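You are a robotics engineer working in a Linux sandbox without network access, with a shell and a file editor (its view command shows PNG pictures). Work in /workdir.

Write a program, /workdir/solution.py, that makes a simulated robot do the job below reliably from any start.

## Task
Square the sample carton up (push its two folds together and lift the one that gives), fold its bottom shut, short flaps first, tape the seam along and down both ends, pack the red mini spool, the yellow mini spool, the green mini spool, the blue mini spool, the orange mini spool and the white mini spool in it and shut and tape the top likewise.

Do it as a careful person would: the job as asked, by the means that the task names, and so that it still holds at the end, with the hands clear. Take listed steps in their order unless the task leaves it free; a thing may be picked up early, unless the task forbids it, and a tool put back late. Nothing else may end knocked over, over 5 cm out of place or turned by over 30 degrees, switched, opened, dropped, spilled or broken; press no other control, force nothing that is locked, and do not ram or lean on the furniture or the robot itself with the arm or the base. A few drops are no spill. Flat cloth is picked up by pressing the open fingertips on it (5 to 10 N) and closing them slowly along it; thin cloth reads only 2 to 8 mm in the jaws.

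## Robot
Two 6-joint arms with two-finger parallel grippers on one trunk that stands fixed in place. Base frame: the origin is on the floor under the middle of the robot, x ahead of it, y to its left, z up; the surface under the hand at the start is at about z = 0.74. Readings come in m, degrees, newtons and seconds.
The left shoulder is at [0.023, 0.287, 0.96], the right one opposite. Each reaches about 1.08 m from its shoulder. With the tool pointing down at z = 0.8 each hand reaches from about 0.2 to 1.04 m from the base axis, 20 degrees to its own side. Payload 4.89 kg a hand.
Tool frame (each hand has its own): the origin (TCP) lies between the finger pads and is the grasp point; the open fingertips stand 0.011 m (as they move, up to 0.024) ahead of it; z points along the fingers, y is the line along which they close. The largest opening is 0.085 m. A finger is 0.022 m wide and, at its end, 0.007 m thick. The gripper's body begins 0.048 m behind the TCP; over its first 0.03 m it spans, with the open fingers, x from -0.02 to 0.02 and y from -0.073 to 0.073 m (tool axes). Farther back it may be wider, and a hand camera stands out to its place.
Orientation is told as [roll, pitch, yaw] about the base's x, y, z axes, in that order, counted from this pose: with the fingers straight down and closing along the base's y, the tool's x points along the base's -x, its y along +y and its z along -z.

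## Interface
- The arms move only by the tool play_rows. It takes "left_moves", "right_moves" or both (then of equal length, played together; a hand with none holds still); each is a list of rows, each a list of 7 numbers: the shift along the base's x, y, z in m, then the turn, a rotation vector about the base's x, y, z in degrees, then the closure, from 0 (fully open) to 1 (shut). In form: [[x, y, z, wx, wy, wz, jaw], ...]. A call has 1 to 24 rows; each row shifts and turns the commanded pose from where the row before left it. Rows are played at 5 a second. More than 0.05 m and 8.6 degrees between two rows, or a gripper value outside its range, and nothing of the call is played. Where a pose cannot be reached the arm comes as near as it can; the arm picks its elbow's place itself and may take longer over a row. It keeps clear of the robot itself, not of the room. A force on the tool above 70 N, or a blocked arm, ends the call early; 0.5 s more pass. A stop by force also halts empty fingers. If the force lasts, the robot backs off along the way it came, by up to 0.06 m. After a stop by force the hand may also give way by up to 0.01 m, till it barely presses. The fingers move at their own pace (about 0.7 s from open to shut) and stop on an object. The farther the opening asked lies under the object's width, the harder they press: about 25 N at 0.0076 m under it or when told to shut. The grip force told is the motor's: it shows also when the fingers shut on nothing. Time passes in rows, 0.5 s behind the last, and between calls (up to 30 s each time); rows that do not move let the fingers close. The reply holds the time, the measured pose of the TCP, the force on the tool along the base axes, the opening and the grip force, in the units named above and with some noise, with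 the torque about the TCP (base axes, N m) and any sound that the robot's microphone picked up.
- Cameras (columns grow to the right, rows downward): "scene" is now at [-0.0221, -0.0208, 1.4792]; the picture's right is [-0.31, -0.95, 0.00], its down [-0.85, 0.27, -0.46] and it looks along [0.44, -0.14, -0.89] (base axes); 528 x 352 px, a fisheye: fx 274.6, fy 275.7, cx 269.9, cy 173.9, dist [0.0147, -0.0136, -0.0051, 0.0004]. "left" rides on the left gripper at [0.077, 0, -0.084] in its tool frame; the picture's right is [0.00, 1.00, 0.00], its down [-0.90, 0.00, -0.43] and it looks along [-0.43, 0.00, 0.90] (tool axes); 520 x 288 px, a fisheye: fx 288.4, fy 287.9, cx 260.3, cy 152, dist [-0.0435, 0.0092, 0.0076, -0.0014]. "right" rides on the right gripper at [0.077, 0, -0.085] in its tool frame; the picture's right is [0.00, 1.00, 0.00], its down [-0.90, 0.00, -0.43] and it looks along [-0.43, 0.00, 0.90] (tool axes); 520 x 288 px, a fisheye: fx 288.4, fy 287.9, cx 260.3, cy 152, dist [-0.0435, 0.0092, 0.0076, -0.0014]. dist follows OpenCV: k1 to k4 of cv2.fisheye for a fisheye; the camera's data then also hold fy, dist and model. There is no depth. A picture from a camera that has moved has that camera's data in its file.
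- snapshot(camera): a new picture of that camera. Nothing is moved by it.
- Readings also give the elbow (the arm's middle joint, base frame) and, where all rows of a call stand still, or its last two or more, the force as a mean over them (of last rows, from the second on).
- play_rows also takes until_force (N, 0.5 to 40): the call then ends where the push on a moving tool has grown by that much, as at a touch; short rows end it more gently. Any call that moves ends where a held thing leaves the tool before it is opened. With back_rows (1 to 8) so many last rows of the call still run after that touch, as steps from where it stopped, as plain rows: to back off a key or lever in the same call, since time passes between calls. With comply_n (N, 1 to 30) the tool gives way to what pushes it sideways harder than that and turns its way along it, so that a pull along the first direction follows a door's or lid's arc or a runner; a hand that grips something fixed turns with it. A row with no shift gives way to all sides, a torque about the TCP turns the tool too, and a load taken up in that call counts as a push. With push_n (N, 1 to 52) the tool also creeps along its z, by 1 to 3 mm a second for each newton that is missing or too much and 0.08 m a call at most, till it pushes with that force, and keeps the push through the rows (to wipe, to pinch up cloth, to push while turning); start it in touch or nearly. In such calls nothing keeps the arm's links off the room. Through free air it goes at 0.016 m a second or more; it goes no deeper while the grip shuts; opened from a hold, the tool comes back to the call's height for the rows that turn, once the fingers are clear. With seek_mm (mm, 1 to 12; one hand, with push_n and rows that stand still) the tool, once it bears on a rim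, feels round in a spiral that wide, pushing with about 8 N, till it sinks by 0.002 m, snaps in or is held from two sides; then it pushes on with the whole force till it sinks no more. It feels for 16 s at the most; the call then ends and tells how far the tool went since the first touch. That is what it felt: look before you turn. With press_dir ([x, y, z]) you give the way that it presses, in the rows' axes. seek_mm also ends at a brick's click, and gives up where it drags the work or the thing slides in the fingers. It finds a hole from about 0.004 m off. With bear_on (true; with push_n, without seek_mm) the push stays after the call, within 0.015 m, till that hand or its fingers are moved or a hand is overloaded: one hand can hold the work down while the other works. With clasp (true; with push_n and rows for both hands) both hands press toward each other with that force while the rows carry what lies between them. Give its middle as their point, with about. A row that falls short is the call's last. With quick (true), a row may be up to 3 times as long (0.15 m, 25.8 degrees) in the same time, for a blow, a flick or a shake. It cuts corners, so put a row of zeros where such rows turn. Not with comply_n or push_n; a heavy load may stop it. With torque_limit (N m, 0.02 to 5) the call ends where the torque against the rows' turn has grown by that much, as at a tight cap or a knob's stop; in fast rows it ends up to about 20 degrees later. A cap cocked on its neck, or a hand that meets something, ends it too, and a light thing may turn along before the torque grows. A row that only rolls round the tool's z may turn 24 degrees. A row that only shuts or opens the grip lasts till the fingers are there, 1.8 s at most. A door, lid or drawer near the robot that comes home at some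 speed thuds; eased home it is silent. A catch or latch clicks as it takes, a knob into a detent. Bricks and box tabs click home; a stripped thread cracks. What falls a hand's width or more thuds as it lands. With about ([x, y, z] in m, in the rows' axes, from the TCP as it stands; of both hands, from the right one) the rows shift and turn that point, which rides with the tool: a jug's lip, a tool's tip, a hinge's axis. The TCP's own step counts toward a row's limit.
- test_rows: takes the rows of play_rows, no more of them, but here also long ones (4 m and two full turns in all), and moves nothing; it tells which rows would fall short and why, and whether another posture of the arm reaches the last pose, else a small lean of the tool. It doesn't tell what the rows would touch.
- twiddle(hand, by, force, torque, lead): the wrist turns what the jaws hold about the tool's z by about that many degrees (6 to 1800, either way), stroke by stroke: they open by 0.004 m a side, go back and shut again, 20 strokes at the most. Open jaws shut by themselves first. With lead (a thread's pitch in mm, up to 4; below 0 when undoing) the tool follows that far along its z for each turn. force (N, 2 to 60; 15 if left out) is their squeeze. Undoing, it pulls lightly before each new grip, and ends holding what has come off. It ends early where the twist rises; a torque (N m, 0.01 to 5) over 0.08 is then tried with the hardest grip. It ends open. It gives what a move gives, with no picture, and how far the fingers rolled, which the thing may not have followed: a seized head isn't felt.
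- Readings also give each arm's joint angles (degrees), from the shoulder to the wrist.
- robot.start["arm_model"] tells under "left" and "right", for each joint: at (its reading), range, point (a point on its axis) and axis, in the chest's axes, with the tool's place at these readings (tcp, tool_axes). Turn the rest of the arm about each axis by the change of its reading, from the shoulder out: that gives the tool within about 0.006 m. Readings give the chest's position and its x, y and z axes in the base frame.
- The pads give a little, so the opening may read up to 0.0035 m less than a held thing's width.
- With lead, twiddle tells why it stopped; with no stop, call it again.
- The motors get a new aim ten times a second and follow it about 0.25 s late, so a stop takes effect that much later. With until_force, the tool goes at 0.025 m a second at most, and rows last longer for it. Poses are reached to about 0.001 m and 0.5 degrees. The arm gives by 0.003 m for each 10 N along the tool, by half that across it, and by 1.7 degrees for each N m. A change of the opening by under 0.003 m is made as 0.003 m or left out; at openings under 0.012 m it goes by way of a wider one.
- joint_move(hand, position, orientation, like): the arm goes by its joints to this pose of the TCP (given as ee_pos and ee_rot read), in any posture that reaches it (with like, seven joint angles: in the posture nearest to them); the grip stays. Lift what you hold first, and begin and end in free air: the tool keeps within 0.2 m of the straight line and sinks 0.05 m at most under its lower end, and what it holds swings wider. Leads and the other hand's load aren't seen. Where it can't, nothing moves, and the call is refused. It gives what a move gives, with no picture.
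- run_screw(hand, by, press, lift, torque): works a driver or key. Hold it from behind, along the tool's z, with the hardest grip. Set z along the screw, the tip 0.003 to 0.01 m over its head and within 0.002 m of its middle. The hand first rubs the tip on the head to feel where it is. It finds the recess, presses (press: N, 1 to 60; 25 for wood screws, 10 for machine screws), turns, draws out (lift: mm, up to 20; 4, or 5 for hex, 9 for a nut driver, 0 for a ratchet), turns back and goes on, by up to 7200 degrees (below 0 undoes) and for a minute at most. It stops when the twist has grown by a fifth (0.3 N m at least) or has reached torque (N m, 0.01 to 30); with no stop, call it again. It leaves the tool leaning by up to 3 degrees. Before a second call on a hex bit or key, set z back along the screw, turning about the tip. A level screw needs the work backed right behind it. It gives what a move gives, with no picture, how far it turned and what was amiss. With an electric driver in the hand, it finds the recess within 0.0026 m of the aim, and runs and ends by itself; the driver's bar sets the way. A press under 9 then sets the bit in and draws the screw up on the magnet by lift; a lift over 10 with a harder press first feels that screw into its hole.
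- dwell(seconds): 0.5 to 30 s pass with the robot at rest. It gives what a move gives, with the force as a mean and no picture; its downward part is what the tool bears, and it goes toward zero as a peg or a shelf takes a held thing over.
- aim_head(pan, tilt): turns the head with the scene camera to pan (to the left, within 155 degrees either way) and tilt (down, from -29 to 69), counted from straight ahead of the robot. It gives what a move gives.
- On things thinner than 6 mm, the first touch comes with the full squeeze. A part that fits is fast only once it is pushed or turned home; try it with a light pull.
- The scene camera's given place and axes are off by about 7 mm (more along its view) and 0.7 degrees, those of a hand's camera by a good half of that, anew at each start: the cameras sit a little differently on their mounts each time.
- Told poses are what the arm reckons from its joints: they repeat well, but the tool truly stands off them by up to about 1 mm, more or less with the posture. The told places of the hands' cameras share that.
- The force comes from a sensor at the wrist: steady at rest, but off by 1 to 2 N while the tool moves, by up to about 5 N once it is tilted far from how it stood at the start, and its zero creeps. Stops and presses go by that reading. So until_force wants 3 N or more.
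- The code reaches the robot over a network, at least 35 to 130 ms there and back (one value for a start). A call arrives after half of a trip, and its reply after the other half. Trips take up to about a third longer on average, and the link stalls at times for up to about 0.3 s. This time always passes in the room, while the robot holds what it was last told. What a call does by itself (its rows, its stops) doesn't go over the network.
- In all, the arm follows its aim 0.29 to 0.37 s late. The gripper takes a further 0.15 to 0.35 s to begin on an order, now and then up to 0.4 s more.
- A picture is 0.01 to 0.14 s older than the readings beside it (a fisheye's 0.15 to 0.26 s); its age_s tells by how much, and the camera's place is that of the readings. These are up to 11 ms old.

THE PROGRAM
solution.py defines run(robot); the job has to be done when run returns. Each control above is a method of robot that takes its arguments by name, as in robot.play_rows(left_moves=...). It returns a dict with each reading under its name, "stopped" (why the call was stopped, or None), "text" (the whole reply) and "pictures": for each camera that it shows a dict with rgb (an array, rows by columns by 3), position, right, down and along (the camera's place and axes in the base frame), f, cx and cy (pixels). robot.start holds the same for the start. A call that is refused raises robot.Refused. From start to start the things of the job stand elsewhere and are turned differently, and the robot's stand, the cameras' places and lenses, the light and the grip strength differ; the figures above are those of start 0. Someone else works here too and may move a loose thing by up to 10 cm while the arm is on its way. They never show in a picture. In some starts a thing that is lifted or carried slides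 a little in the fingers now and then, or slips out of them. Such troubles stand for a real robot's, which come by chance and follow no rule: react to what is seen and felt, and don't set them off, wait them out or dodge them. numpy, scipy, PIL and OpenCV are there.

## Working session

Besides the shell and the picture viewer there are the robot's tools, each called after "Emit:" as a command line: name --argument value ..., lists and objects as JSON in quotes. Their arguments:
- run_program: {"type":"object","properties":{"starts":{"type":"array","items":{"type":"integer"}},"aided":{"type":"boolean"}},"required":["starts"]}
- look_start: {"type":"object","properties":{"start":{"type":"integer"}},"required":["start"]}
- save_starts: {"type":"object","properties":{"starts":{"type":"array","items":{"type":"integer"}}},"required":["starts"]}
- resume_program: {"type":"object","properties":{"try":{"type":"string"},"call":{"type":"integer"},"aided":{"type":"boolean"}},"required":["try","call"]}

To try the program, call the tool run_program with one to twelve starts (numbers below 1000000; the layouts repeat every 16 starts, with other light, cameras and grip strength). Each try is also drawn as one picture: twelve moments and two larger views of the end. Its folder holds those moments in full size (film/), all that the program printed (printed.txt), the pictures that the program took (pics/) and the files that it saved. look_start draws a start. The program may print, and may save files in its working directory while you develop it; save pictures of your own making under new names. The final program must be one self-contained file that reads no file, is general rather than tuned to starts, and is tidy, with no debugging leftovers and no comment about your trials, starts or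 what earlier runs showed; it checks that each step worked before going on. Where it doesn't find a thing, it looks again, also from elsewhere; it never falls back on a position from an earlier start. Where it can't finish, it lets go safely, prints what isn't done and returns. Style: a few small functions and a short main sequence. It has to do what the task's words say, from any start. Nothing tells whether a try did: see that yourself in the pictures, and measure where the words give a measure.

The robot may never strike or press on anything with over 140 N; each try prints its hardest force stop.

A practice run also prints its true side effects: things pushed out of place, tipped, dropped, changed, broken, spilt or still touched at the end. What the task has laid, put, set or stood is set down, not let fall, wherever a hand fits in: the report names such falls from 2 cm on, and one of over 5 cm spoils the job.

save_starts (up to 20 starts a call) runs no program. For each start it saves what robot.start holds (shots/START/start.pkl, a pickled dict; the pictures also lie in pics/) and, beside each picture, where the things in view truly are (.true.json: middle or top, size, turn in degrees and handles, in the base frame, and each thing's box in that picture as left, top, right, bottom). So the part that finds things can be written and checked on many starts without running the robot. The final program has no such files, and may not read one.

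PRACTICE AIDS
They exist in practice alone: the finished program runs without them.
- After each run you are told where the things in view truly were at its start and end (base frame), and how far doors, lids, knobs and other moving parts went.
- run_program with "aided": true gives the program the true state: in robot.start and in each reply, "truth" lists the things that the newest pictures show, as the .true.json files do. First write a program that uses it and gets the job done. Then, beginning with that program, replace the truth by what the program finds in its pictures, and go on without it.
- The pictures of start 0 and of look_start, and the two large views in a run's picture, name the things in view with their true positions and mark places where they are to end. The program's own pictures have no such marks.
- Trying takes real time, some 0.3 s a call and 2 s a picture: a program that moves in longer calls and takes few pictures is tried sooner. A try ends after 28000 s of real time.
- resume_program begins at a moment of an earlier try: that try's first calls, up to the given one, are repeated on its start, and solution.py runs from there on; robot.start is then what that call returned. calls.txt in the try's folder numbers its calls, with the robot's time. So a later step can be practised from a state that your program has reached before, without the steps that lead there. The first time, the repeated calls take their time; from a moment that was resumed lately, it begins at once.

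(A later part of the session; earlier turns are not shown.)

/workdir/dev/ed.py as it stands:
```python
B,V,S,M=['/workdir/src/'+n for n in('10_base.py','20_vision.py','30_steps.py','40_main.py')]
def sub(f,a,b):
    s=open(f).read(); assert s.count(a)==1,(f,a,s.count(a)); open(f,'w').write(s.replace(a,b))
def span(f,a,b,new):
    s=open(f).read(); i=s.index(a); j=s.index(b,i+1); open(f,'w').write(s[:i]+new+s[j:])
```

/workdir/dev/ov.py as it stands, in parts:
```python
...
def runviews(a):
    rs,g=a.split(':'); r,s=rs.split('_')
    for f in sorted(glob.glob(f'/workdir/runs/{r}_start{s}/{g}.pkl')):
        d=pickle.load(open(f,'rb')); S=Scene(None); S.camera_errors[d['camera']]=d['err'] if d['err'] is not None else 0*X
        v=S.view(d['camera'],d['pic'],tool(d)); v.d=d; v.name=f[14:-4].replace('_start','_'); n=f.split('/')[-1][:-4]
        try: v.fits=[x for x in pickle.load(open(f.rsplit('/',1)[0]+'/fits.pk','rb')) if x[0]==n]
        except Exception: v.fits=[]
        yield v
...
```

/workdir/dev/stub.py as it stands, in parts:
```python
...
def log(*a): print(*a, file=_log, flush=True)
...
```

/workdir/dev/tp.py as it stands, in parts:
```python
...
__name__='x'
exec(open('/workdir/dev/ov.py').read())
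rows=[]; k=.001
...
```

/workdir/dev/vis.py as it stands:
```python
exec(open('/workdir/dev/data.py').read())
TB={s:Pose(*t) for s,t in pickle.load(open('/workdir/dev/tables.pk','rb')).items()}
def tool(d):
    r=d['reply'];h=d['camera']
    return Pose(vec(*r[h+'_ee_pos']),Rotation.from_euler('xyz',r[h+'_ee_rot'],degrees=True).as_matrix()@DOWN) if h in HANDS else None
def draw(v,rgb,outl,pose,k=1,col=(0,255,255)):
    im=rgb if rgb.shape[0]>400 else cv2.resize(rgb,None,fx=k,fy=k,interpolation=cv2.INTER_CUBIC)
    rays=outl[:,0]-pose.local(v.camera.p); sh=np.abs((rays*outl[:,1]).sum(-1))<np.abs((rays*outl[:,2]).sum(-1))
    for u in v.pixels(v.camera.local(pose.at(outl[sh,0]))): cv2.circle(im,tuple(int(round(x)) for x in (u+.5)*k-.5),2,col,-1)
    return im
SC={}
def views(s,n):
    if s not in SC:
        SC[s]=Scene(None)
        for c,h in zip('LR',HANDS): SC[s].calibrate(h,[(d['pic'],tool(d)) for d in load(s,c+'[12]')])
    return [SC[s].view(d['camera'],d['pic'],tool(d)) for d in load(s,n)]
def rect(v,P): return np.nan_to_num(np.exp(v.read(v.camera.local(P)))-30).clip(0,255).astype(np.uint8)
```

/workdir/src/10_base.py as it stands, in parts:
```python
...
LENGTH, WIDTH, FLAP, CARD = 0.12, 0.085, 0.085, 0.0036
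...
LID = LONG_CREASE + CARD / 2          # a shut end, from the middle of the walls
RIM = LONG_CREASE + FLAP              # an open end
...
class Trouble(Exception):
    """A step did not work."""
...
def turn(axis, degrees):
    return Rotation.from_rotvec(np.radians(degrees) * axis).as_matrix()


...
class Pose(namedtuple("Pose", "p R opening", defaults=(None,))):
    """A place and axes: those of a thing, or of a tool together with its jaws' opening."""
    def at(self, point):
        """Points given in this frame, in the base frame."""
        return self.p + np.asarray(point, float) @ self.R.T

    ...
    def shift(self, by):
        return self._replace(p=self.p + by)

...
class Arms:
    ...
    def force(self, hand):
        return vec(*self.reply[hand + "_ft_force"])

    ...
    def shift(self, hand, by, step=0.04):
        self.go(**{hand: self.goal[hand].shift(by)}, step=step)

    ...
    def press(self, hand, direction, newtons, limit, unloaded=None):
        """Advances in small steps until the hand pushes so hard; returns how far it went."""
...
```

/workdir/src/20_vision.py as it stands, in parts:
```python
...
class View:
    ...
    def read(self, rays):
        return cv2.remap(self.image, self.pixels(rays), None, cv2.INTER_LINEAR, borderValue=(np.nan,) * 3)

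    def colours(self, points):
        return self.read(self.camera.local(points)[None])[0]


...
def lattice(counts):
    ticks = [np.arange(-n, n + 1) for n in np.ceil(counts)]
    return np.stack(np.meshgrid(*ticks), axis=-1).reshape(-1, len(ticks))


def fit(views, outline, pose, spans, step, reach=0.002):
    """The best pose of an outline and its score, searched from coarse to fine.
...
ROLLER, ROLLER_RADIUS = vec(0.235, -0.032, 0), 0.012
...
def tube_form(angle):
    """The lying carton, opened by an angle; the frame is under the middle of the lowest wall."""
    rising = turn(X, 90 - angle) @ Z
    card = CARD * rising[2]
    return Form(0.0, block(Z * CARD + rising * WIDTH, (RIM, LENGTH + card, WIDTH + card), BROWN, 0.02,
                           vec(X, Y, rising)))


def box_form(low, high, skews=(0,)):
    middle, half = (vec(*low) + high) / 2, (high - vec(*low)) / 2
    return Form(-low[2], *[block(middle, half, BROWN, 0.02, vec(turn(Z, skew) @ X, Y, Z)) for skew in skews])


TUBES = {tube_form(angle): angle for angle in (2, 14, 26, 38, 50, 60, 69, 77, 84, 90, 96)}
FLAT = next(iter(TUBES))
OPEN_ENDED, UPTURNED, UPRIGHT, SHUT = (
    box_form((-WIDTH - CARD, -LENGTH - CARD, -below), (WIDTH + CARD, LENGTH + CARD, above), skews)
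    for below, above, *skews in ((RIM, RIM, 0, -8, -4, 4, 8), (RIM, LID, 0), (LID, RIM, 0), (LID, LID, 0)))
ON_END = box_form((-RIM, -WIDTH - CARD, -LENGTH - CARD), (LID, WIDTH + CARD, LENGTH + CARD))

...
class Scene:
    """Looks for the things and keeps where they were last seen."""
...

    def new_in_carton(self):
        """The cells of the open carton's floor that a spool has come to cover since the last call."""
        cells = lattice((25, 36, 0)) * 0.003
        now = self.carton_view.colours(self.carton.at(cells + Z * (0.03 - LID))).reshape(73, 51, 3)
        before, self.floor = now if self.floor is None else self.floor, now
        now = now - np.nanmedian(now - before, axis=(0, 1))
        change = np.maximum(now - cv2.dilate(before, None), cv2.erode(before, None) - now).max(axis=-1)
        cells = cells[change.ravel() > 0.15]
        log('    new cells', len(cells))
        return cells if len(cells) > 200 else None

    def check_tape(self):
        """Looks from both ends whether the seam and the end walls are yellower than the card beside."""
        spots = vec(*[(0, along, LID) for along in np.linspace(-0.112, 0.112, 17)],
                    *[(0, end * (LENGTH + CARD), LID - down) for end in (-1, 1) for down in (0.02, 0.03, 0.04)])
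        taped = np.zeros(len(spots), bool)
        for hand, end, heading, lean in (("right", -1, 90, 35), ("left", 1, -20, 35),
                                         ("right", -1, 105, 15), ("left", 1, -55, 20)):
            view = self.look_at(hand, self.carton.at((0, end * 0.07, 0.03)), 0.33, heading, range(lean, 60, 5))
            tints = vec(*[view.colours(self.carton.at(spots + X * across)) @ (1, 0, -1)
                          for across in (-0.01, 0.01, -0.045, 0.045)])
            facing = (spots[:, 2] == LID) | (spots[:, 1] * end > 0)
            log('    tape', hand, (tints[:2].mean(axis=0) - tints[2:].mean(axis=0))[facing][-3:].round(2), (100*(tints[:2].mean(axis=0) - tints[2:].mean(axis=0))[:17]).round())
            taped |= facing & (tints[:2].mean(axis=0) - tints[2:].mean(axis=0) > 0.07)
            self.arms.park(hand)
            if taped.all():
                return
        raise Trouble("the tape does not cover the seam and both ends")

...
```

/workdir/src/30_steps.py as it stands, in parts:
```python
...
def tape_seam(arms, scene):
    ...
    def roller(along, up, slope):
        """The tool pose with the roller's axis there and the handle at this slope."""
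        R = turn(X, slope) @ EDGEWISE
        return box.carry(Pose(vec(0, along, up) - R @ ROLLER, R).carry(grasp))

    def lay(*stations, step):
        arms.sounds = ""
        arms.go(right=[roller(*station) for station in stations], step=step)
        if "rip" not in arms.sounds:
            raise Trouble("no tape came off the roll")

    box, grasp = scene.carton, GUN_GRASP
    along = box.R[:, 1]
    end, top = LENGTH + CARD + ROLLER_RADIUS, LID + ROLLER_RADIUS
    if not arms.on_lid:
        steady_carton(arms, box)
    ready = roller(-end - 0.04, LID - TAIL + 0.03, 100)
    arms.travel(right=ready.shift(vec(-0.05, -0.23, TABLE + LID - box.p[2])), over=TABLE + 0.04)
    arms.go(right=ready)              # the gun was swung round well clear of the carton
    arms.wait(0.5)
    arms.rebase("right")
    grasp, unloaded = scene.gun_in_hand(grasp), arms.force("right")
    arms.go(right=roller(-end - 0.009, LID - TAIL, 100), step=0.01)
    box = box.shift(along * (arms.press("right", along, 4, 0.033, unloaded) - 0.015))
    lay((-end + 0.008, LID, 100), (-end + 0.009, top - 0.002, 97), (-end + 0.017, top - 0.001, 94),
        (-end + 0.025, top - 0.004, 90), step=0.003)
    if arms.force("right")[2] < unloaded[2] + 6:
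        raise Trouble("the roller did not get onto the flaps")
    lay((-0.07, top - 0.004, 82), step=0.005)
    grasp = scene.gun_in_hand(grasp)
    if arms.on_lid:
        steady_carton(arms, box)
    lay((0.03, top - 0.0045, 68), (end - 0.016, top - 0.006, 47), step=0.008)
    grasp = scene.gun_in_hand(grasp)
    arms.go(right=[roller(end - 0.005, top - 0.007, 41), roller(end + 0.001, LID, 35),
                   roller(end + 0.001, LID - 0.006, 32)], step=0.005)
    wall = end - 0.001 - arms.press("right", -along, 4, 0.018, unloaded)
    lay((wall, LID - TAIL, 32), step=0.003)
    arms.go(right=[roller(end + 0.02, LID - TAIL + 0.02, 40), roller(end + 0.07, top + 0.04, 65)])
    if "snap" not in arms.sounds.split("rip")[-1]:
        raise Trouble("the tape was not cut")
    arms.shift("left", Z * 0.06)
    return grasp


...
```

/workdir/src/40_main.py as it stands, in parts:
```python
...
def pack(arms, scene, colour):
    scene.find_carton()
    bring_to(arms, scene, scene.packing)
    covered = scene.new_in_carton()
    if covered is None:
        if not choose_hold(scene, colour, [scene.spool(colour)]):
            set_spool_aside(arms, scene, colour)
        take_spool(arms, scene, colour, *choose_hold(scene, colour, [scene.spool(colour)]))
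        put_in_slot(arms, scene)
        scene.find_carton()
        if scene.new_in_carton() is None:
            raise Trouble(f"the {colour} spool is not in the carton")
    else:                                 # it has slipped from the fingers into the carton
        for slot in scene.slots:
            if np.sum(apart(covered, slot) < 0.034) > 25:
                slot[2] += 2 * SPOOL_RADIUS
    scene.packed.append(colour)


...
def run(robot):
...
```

```bash
cd /workdir && sed -n 296,330p runs/053_start120/log.txt | cut -c1-150; cat dev/ov.py
```

```text
576.3 find_cart.pa l[500 450 1080] e[0 0 0] F[1 0 0] o85 
578.8 look_at.st r[568 -199 1181] e[0 0 0] F[0 0 0] o85 
  # p036_find_carton 
    fit box [ 0.6555 -0.1972  0.7928] h55.5 d[0 3 0][0. 0. 0.] s0.43
    new cells 545
## pack the orange spool 578.8
  # p037_find_carton 
    fit box [ 0.657  -0.1988  0.7928] h55.3 d[ 0 -2  0][ 0.   0.  -0.2] s0.42
    new cells 1
581.9 take_spoo.pa r[500 -450 1080] e[0 0 0] F[0 1 0] o85 
586.8 take_spoo.tr l[916 -19 842] e[0 1 0] F[1 -1 1] o85 
  # p038_spool_under 
    fit  [ 0.9179 -0.0217  0.778 ] h0.0 d[ 2 -2  0][0. 0. 0.] s0.58
    fit  [ 0.9176 -0.0217  0.778 ] h0.0 d[ 1 -2  0][0. 0. 0.] s0.67
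589.0 take_spoo. l[918 -21 768] e[0 1 1] F[1 -1 1] o74 
590.5 take_spoo.gr l[918 -21 768] e[0 1 0] F[1 -1 2] o54 
594.7 put_in_sl.tr l[643 -219 984] e[0 0 0] F[1 0 -1] o54 
597.4 put_in_sl. l[637 -227 818] e[0 0 0] F[0 0 0] o54 
599.5 put_in_sl. l[637 -227 771] e[0 0 0] F[0 -1 3] o54 
600.8 put_in_sl.re l[638 -227 770] e[0 0 -1] F[0 0 0] o62 
603.9 put_in_sl. l[643 -218 984] e[0 1 0] F[0 -1 0] o62 
609.1 find_cart.pa l[499 449 1080] e[-1 -1 0] F[1 -1 0] o85 
611.6 look_at.st r[567 -199 1181] e[0 0 0] F[0 0 0] o85 
  # p039_find_carton 
    fit box [ 0.668  -0.2053  0.7928] h56.2 d[  1 -13   0][0.  0.  0.8] s0.41
    new cells 1664
## pack the white spool 611.6
  # p040_find_carton 
    fit box [ 0.6549 -0.1981  0.7928] h55.5 d[-1 15  0][ 0.   0.  -0.7] s0.42
    new cells 1545
## fold the top shut 611.6
  # p041_find_carton 
    fit box [ 0.6555 -0.198   0.7928] h55.7 d[0 0 0][0.  0.  0.2] s0.41
617.1 fold_shor.tr l[513 -102 930] e[-1 -1 0] F[0 -2 2] o0 r[743 -260 924] e[1 0 1] F[0 0 0] o85 
623.9 fold_shor. l[582 -148 866] e[0 -1 0] F[0 -2 4] o0 r[655 -201 854] e[1 -1 2] F[1 -2 4] o85 
# ov.py cols scale RUN_START:glob ... -> pictures with the best fit drawn
exec(open('/workdir/dev/vis.py').read())
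def runviews(a):
    rs,g=a.split(':'); r,s=rs.split('_')
    for f in sorted(glob.glob(f'/workdir/runs/{r}_start{s}/{g}.pkl')):
        d=pickle.load(open(f,'rb')); S=Scene(None); S.camera_errors[d['camera']]=d['err'] if d['err'] is not None else 0*X
        v=S.view(d['camera'],d['pic'],tool(d)); v.d=d; v.name=f[14:-4].replace('_start','_'); n=f.split('/')[-1][:-4]
        try: v.fits=[x for x in pickle.load(open(f.rsplit('/',1)[0]+'/fits.pk','rb')) if x[0]==n]
        except Exception: v.fits=[]
        yield v
if __name__=='__main__':
    ims=[]
    for a in sys.argv[3:]:
        for v in runviews(a):
            im=cv2.resize(v.d['pic']['rgb'],None,fx=2,fy=2,interpolation=cv2.INTER_CUBIC); t=v.name
            if v.fits: _,o,p,sc=max(v.fits,key=lambda x:x[3]); draw(v,im,o,Pose(*p),2); t+=f' {sc:.2f}'
            ims.append((im,t))
    sheet(ims,int(sys.argv[1]),float(sys.argv[2])/2)
```

```bash
cd /workdir && python3 dev/ov.py 2 1.4 '053_120:p039*' '053_120:p040*'; cat dev/vis.py
```

```text
exec(open('/workdir/dev/data.py').read())
TB={s:Pose(*t) for s,t in pickle.load(open('/workdir/dev/tables.pk','rb')).items()}
def tool(d):
    r=d['reply'];h=d['camera']
    return Pose(vec(*r[h+'_ee_pos']),Rotation.from_euler('xyz',r[h+'_ee_rot'],degrees=True).as_matrix()@DOWN) if h in HANDS else None
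def draw(v,rgb,outl,pose,k=1,col=(0,255,255)):
    im=rgb if rgb.shape[0]>400 else cv2.resize(rgb,None,fx=k,fy=k,interpolation=cv2.INTER_CUBIC)
    rays=outl[:,0]-pose.local(v.camera.p); sh=np.abs((rays*outl[:,1]).sum(-1))<np.abs((rays*outl[:,2]).sum(-1))
    for u in v.pixels(v.camera.local(pose.at(outl[sh,0]))): cv2.circle(im,tuple(int(round(x)) for x in (u+.5)*k-.5),2,col,-1)
    return im
SC={}
def views(s,n):
    if s not in SC:
        SC[s]=Scene(None)
        for c,h in zip('LR',HANDS): SC[s].calibrate(h,[(d['pic'],tool(d)) for d in load(s,c+'[12]')])
    return [SC[s].view(d['camera'],d['pic'],tool(d)) for d in load(s,n)]
def rect(v,P): return np.nan_to_num(np.exp(v.read(v.camera.local(P)))-30).clip(0,255).astype(np.uint8)
```

View /workdir/pics/v.png

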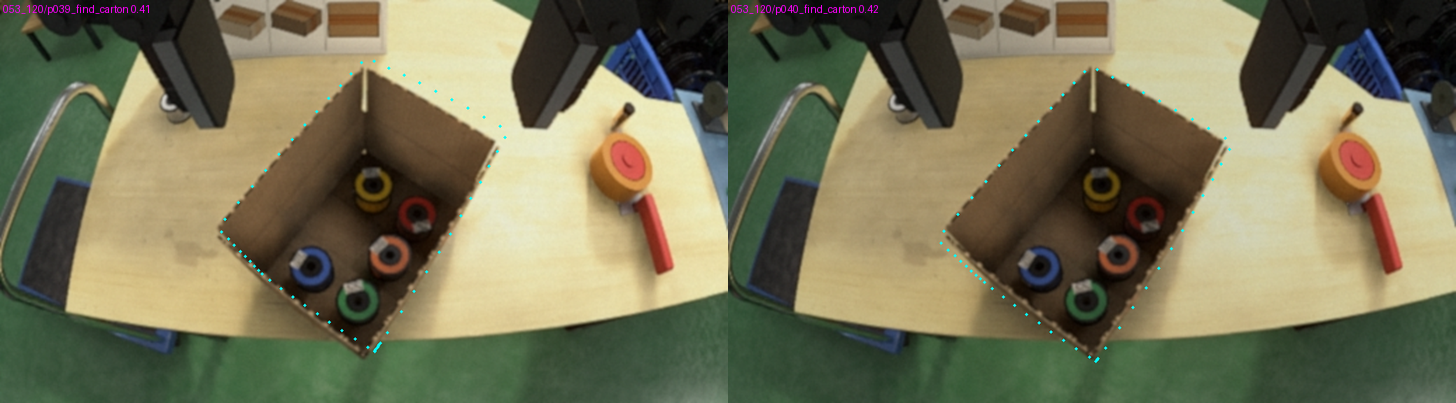

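```bash
cd /workdir; ls runs/053_start120 | grep -v pkl; nproc; cat > /tmp/e1.py <<'E'
exec(open('/workdir/dev/ov.py').read().split("if __name__")[0])
from multiprocessing import Pool
def packviews(run):
    L=open(run+'/log.txt').read(); sec=L[L.index('## pack the red'):L.index('## fold the top')]
    r,s=run.split('/')[-1].split('_start'); out=[]
    for n in re.findall(r'# (p\d+_find_carton)',sec)[1:]:
        v=next(runviews(f'{r}_{s}:{n}')); v.pose=Pose(*max(v.fits,key=lambda x:x[3])[2]); out.append(v)
    return out
def job(run):
    V=packviews(run); res={}
    for il,iw,reach in VAR:
        f=box_form((-WIDTH-CARD+iw,-LENGTH-CARD+il,-LID),(WIDTH+CARD-iw,LENGTH+CARD-il,RIM))
        P=[fit([v],f.outlines[0],v.pose,(.03,.03,0,0,0,6),.014,reach) for v in V]
        res[il,iw,reach]=np.array([[*(turn(Z,-55)@p.p)[:2],p.heading,s] for p,s in P])
    return res
VAR=[(0,0,.002),(0,0,.005),(.002,0,.002),(.004,.002,.002),(.0056,.0036,.002),(.004,.002,.004),(.0056,.0036,.004)]
if __name__=='__main__':
    runs=[r for r in sorted(glob.glob('/workdir/runs/05[23]_*')) if not r.endswith('052_start108')]
    R=Pool(8).map(job,runs); pickle.dump(dict(zip(runs,R)),open('/tmp/e1.pk','wb'))
    for k in VAR:
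        ptp=np.array([np.ptp(r[k][:,:3],axis=0) for r in R])*(1000,1000,1); d=np.array([np.median(r[k]-r[VAR[0]],axis=0)[:2]*1000 for r in R])
        print(k,'ptp mean',ptp.mean(0).round(1),'max',ptp.max(0).round(1),'score',np.mean([r[k][:,3].mean() for r in R]).round(3),np.min([r[k][:,3].min() for r in R]).round(3),'shift',d.mean(0).round(1),d.std(0).round(1))
E
time OMP_NUM_THREADS=1 python3 /tmp/e1.py
```

```text
calls.txt
film
film.png
fits.pk
log.txt
pics
printed.txt
solution.py
state.pk
2
(0, 0, 0.002) ptp mean [1.9 3.4 0.9] max [ 6.2 15.3  2.6] score 0.43 0.363 shift [0. 0.] [0. 0.]
(0, 0, 0.005) ptp mean [1.9 1.6 0.6] max [5.3 4.  2.1] score 0.617 0.542 shift [ 0.2 -0.4] [0.5 1.1]
(0.002, 0, 0.002) ptp mean [1.8 1.6 0.6] max [3.5 4.9 1.8] score 0.476 0.395 shift [0.  0.5] [0.2 1. ]
(0.004, 0.002, 0.002) ptp mean [1.6 2.2 0.5] max [3.9 7.4 1.9] score 0.495 0.425 shift [-0.3  0.5] [0.5 2.5]
(0.0056, 0.0036, 0.002) ptp mean [3.3 3.7 0.7] max [ 7.9 11.4  1.9] score 0.481 0.392 shift [ 2.9 -3.3] [2.4 3.1]
(0.004, 0.002, 0.004) ptp mean [2.8 3.8 0.8] max [ 7.8 10.1  1.9] score 0.609 0.54 shift [-0.7  1.2] [1.1 2.9]
(0.0056, 0.0036, 0.004) ptp mean [3.4 3.6 0.5] max [ 9.6 12.6  1. ] score 0.618 0.533 shift [ 3.7 -3.5] [2.8 3.6]
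real	1m43.386s
user	2m47.154s
sys	0m35.808s
```

```bash
cd /workdir && for r in runs/04[23]_* runs/05[23]_*; do grep -B3 "!!" $r/log.txt | grep -v "^--" | grep -B3 "lost what" | grep -v "^--\|!!\|fit\|#" | sed "s|^|${r#runs/} |; s/stopped in//; s/the held thing.*//" | cut -c1-120; done
```

```text
042_start34 629.6 put_in_sl.tr l[663 -115 984] e[0 0 0] F[-1 1 1] o45 
042_start34 632.6 put_in_sl. l[653 -95 822] e[0 0 0] F[-1 0 1] o45 
042_start34 634.8 put_in_sl. l[653 -95 774] e[0 -1 0] F[-2 1 2] o45 
042_start34 679.3 put_in_sl.tr l[664 -115 984] e[0 0 0] F[0 2 2] o45  thud
042_start34 682.3 put_in_sl. l[654 -95 823] e[-1 0 0] F[-1 0 2] o45 
042_start34 684.5 put_in_sl. l[654 -96 774] e[0 0 0] F[-1 0 2] o45 
042_start34 820.9 put_in_sl.tr l[703 -142 984] e[0 0 0] F[0 1 1] o45  thud
042_start34 823.7 put_in_sl. l[709 -134 818] e[0 0 0] F[0 0 1] o45 
042_start34 825.9 put_in_sl. l[710 -134 770] e[0 0 -1] F[0 1 1] o45 
042_start35 640.4 put_in_sl.tr l[605 -192 984] e[-1 -1 0] F[1 0 1] o45 
042_start35 643.4 put_in_sl. l[584 -187 823] e[0 0 0] F[1 0 0] o45 
042_start35 645.5 put_in_sl. l[584 -188 774] e[0 0 0] F[0 0 1] o45 
042_start39 516.5 put_in_sl.tr l[782 -126 984] e[1 0 0] F[-1 0 0] o46 
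042_start39 519.4 put_in_sl. l[803 -129 823] e[-1 0 1] F[-1 0 0] o46 
042_start39 521.6 put_in_sl. l[804 -129 774] e[0 0 0] F[-1 0 1] o46 
043_start13 44.4 grip_hand.gr r[742 -587 769] e[0 0 0] F[-1 1 -1] o22 
043_start13   ! stopped 46.1  row 4 (right hand): 
043_start13 46.1 take_gun.sh r[742 -587 819] e[0 0 0] F[-1 1 -2] o0 
052_start101   ! stopped 507.4  row 16 (left hand): 
052_start101   ! thud 507.4
052_start101 507.4 put_in_sl.tr l[680 -42 983] e[0 0 0] F[0 0 0] o46  thud
052_start101 687.6 take_spoo.gr l[767 137 767] e[0 1 0] F[1 0 2] o54 
052_start101   ! stopped 689.2  row 5 (left hand): 
052_start101 689.2 put_in_sl.tr l[766 137 940] e[0 0 0] F[2 1 1] o43 
052_start102 26.5 take_spoo.gr l[828 135 768] e[0 0 0] F[0 0 0] o54 
052_start102   ! stopped 28.1  row 5 (left hand): 
052_start102 28.1 set_down.tr l[799 175 832] e[0 0 0] F[1 -1 0] o45 
052_start107 616.4 take_spoo.gr l[757 103 767] e[0 0 0] F[0 0 0] o54 
052_start107   ! stopped 618.0  row 5 (left hand): 
052_start107 618.0 put_in_sl.tr l[757 103 940] e[0 0 0] F[0 -1 0] o45 
052_start107 689.0 take_spoo.gr l[934 24 767] e[0 1 0] F[0 -1 0] o54 
052_start107   ! stopped 690.5  row 5 (left hand): 
052_start107 690.5 put_in_sl.tr l[918 31 922] e[0 0 0] F[0 0 0] o45 
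052_start107 758.2 take_spoo.gr l[830 70 767] e[0 0 0] F[0 0 0] o54 
052_start107   ! stopped 759.9  row 5 (left hand): 
052_start107 759.9 put_in_sl.tr l[830 70 930] e[0 0 0] F[0 -1 -1] o43 
052_start107   ! stopped 953.8  row 24 (right hand): 
052_start107   ! thud 953.8
052_start107 953.8 set_down.tr r[795 -605 924] e[0 0 0] F[1 0 0] o0  thud
052_start108 40.5 take_spoo.gr l[758 14 767] e[1 0 0] F[-1 0 0] o54 
052_start108   ! stopped 42.0  row 4 (left hand): 
052_start108 42.0 set_down.tr l[740 50 833] e[0 0 0] F[-1 0 0] o45 
052_start108 329.8 take_gun.sh r[724 -663 819] e[0 -1 0] F[0 0 -2] o22 
052_start108   ! stopped 332.1  row 6 (right hand): 
052_start108 332.1 tape_seam.tr r[741 -658 838] e[0 0 0] F[-1 0 2] o0 
052_start109 502.2 take_spoo.gr l[648 83 767] e[0 -1 0] F[0 0 0] o54 
052_start109   ! stopped 503.9  row 6 (left hand): 
052_start109 503.9 put_in_sl.tr l[647 83 967] e[0 0 0] F[0 0 0] o43 
053_start108 303.6 take_gun.sh r[724 -662 819] e[0 0 0] F[0 0 -2] o22 
053_start108   ! stopped 312.2  row 10 (right hand): 
053_start108 312.2 tape_seam.tr r[844 -627 961] e[0 0 0] F[-2 2 1] o0 
053_start114   ! stopped 596.3  row 14 (left hand): 
053_start114   ! thud 596.3
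053_start114 596.3 put_in_sl.tr l[748 -16 984] e[0 0 0] F[1 0 -1] o43  thud
053_start116 246.6 take_gun.sh r[645 -610 818] e[0 0 -1] F[1 1 -7] o22 
053_start116   ! stopped 252.5  row 23 (right hand): 
053_start116 252.5 tape_seam.tr r[759 -614 919] e[0 0 0] F[0 0 -2] o0 
053_start116   ! stopped 757.1  row 18 (left hand): 
053_start116   ! thud 757.1
053_start116 757.1 put_in_sl.tr l[609 -57 984] e[0 0 0] F[0 0 -1] o43  thud
053_start116 944.4 take_gun.sh r[646 -614 818] e[1 0 -1] F[1 1 -7] o22 
053_start116   ! stopped 947.1  row 9 (right hand): 
053_start116 947.1 tape_seam.tr r[681 -604 851] e[0 0 0] F[1 1 -2] o0 
053_start117 641.6 take_spoo.gr l[621 213 768] e[0 0 1] F[1 0 2] o54 
053_start117   ! stopped 643.2  row 5 (left hand): 
053_start117 643.2 put_in_sl.tr l[621 213 940] e[0 0 0] F[1 0 0] o45 
```

```bash
cd /workdir && python3 - <<'E'
exec(open('dev/ed.py').read())
sub(S,'''    if arms.force("right")[2] < unloaded[2] + 6:
        raise Trouble("the roller did not get onto the flaps")
''','''    box = box.shift(-Z * arms.press("right", -Z, 10, 0.008, unloaded))
''')
sub(S,'''end, top = LENGTH + CARD + ROLLER_RADIUS, LID + ROLLER_RADIUS
''','''end, top = LENGTH + CARD + ROLLER_RADIUS, LID + ROLLER_RADIUS
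''')
sub(S,'''(-end + 0.009, top - 0.002, 97), (-end + 0.017, top - 0.001, 94),
        (-end + 0.025, top - 0.004, 90), step=0.003)''','''(-end + 0.009, top - 0.003, 97), (-end + 0.017, top - 0.0025, 94),
        (-end + 0.025, top - 0.005, 90), step=0.003)''')
sub(S,'''lay((-0.07, top - 0.004, 82)''','''lay((-0.07, top - 0.005, 82)''')
sub(S,'''lay((0.03, top - 0.0045, 68), (end - 0.016, top - 0.006, 47)''','''lay((0.03, top - 0.006, 68), (end - 0.016, top - 0.0075, 47)''')
sub(S,'''roller(end - 0.005, top - 0.007, 41)''','''roller(end - 0.005, top - 0.008, 41)''')
sub(S,'''arms.press("right", -along, 4, 0.018, unloaded)''','''arms.press("right", -along, 5.5, 0.021, unloaded)''')
sub(V,'''    box_form((-WIDTH - CARD, -LENGTH - CARD, -below), (WIDTH + CARD, LENGTH + CARD, above), skews)
''','''    box_form((-WIDTH - CARD, -LENGTH - CARD, -below), (WIDTH + CARD, LENGTH + CARD, above), skews)
''')
E
cat > /tmp/e2.py <<'E'
exec(open('/tmp/e1.py').read().split("def job")[0])
def model(drop,inset):
    o=UPRIGHT.outlines[0].copy(); p=o[:,0]
    top=p[:,2]>RIM-1e-4
    p[top&(np.abs(p[:,1])>LENGTH+CARD-1e-4),2]-=drop
    p[top]-=inset*np.sign(o[top,1].round(3))*(1,1,0)
    return o
def job(run):
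    V=packviews(run); res={}
    for k in VAR:
        P=[fit([v],model(*k),v.pose,(.03,.03,0,0,0,6),.014) for v in V]
        res[k]=np.array([[*(turn(Z,-55)@p.p)[:2],p.heading,s] for p,s in P])
    return res
VAR=[(0.004,0),(.004,.001),(.004,.0018),(.006,0)]
if __name__=='__main__':
    runs=[r for r in sorted(glob.glob('/workdir/runs/05[23]_*')) if not r.endswith('052_start108')]
    R=Pool(2).map(job,runs); pickle.dump(dict(zip(runs,R)),open('/tmp/e2.pk','wb'))
    for k in VAR:
        ptp=np.array([np.ptp(r[k][:,:3],axis=0) for r in R])*(1000,1000,1); d=np.array([np.median(r[k]-r[VAR[0]],axis=0)[:2]*1000 for r in R])
        print(k,'ptp mean',ptp.mean(0).round(1),'max',ptp.max(0).round(1),'score',np.mean([r[k][:,3].mean() for r in R]).round(3),np.min([r[k][:,3].min() for r in R]).round(3),'shift',d.mean(0).round(1),d.std(0).round(1))
E
time OMP_NUM_THREADS=1 python3 /tmp/e2.py
```

```text
(0.004, 0) ptp mean [1.8 1.6 0.6] max [3.5 4.9 1.8] score 0.467 0.393 shift [0. 0.] [0. 0.]
(0.004, 0.001) ptp mean [1.6 1.5 0.5] max [3.  4.9 1.5] score 0.487 0.416 shift [ 0.3 -0.2] [0.4 0.2]
(0.004, 0.0018) ptp mean [1.6 1.5 0.4] max [3.3 4.4 1.5] score 0.494 0.428 shift [ 0.7 -0.4] [0.3 0.1]
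(0.006, 0) ptp mean [1.7 1.6 0.5] max [3.5 4.4 1.3] score 0.475 0.396 shift [-0.  -0.4] [0.  0.1]
real	1m4.789s
user	1m42.921s
sys	0m22.131s
```

```bash
cd /workdir && python3 - <<'E'
exec(open('dev/ed.py').read())
span(V,'TUBES = {tube_form','ON_END = box_form','''def standing_form(below, above, skews=(0,)):
    end = LENGTH + CARD - 0.002 * (above == RIM)    # the short flaps stand lower: an open end looks shorter
    return box_form((-WIDTH - CARD, -end, -below), (WIDTH + CARD, end, above), skews)


TUBES = {tube_form(angle): angle for angle in (2, 14, 26, 38, 50, 60, 69, 77, 84, 90, 96)}
FLAT = next(iter(TUBES))
OPEN_ENDED = standing_form(RIM, RIM, (0, -8, -4, 4, 8))
UPTURNED, UPRIGHT, SHUT = standing_form(RIM, LID), standing_form(LID, RIM), standing_form(LID, LID)
''')
span(V,'    def new_in_carton','    def check_tape','''    def new_in_carton(self):
        """The cells of the open carton's floor that a spool has come to cover since the last call."""
        def floor(error=0):
            return self.carton_view.colours(self.carton.at(cells + error + Z * (0.03 - LID))).reshape(73, 51, 3)

        def changed(now):
            now = now - np.nanmedian(now - before, axis=(0, 1))
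            change = np.maximum(now - cv2.dilate(before, None), cv2.erode(before, None) - now)
            return cells[change.max(axis=-1).ravel() > 0.15]

        cells = lattice((25, 36, 0)) * 0.003
        before, self.floor = floor() if self.floor is None else self.floor, floor()
        covered = min((changed(floor(error)) for error in lattice((4, 5, 0)) * 0.003), key=len)
        log('    new cells', len(covered))
        return covered if len(covered) > 200 else None

''')
sub(M,'''    if covered is None:
        if not choose''','''    if covered is None or colour in scene.spools:
        if not choose''')
E
head -12 dev/data.py; cat > /tmp/e3.py <<'E'
exec(open('/tmp/e1.py').read().split("def job")[0])
import time
out=[]
def log(*a): out.append(a[1])
for run in [r for r in sorted(glob.glob('/workdir/runs/05[23]_*')) if not r.endswith('052_start108')]:
    s=Scene(None); out.clear(); t=time.time()
    for v in packviews(run): s.carton,s.carton_view=v.pose,v; s.new_in_carton()
    print(run[-12:],out,round(time.time()-t,1))
E
python3 /tmp/e3.py
```

```text
import glob,pickle,numpy as np,re,sys
sys.path.insert(0,'/workdir/dev')
exec(''.join(open(f).read() for f in sorted(glob.glob('/workdir/src/*.py'))))
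from multi import sheet
np.set_printoptions(precision=4,suppress=True,linewidth=200)
DIRS={int(d.split('start')[1]):d for d in sorted(glob.glob('/workdir/runs/039_*')+glob.glob('/workdir/runs/040_*'))}
def load(s,n): return [pickle.load(open(f,'rb')) for f in sorted(glob.glob(f'{DIRS[s]}/{n}.pkl'))]
def layout(s):
    import json
    T={};S=[]
    for t in [json.load(open(f))['things'] for f in glob.glob(f'/workdir/shots/{s%16}/pics/*.true.json')]+[d['truth'] for d in load(s,'[LRSGC]*')]:
        for x in t:
052_start100 [0, 497, 1, 665, 4, 507, 3, 501, 3, 470, 3, 512] 0.7
052_start101 [0, 2, 514, 0, 606, 0, 484, 2, 468, 0, 22, 485, 0, 573] 0.8
052_start102 [0, 567, 5, 628, 6, 474, 0, 479, 3, 434, 0, 509] 0.7
052_start103 [0, 559, 0, 620, 3, 476, 0, 445, 5, 480, 20, 555] 0.7
052_start104 [0, 547, 0, 2, 675, 0, 513, 2, 484, 1, 491, 3, 544] 0.7
052_start105 [0, 546, 9, 648, 2, 466, 32, 465, 45, 515, 0, 519] 0.7
052_start106 [0, 530, 0, 624, 0, 461, 2, 495, 2, 451, 0, 505] 0.7
052_start107 [0, 525, 0, 621, 0, 517, 2, 19, 464, 2, 6, 437, 0, 1, 531] 0.9
052_start109 [0, 530, 0, 0, 699, 0, 452, 1, 468, 0, 475, 2, 560] 0.8
052_start110 [0, 525, 0, 551, 0, 492, 4, 535, 0, 465, 2, 544] 0.7
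052_start111 [0, 561, 0, 596, 1, 500, 1, 498, 0, 511, 2, 568] 0.7
053_start108 [0, 526, 0, 669, 1, 521, 8, 474, 2, 447, 12, 538] 0.7
053_start112 [0, 575, 0, 597, 4, 478, 0, 480, 0, 482, 2, 536] 0.7
053_start113 [0, 561, 0, 711, 0, 485, 3, 476, 2, 511, 2, 508] 0.7
053_start114 [0, 505, 0, 604, 0, 5, 489, 0, 473, 0, 455, 0, 527] 0.8
053_start115 [0, 551, 0, 659, 1, 462, 0, 510, 0, 475, 2, 497] 0.7
053_start116 [0, 526, 0, 664, 0, 512, 0, 2, 499, 0, 510, 2, 515] 0.7
053_start117 [0, 552, 0, 0, 634, 2, 495, 0, 480, 0, 502, 0, 512] 0.8
053_start118 [0, 480, 0, 590, 1, 473, 2, 512, 4, 450, 0, 478] 0.7
053_start119 [0, 519, 2, 574, 0, 485, 2, 502, 9, 462, 0, 545] 0.7
053_start120 [0, 547, 1, 643, 4, 489, 0, 492, 1, 519, 0] 0.6
053_start121 [0, 526, 0, 654, 2, 484, 2, 460, 4, 470, 0, 514] 0.7
053_start122 [0, 563, 1, 606, 1, 488, 1, 481, 0, 458, 0, 521] 0.7
```

```bash
cd /workdir; dev/build t6; python3 dev/dry.py 0 8 2>&1 | tail -5
```

```text
0 831.0 ml-30 ml0 ml0 ml-50 mr-140/-45 G G pl0 pl-10 pl0/25 pl0 pl0 pl0 pl0 G {'ton up/lead1:l': [30, 85, 14, 130, 94, -69]} 
8 731.0 G pl0 pl0 pl-20 pl0 pl-10 pl0 G {} 
```

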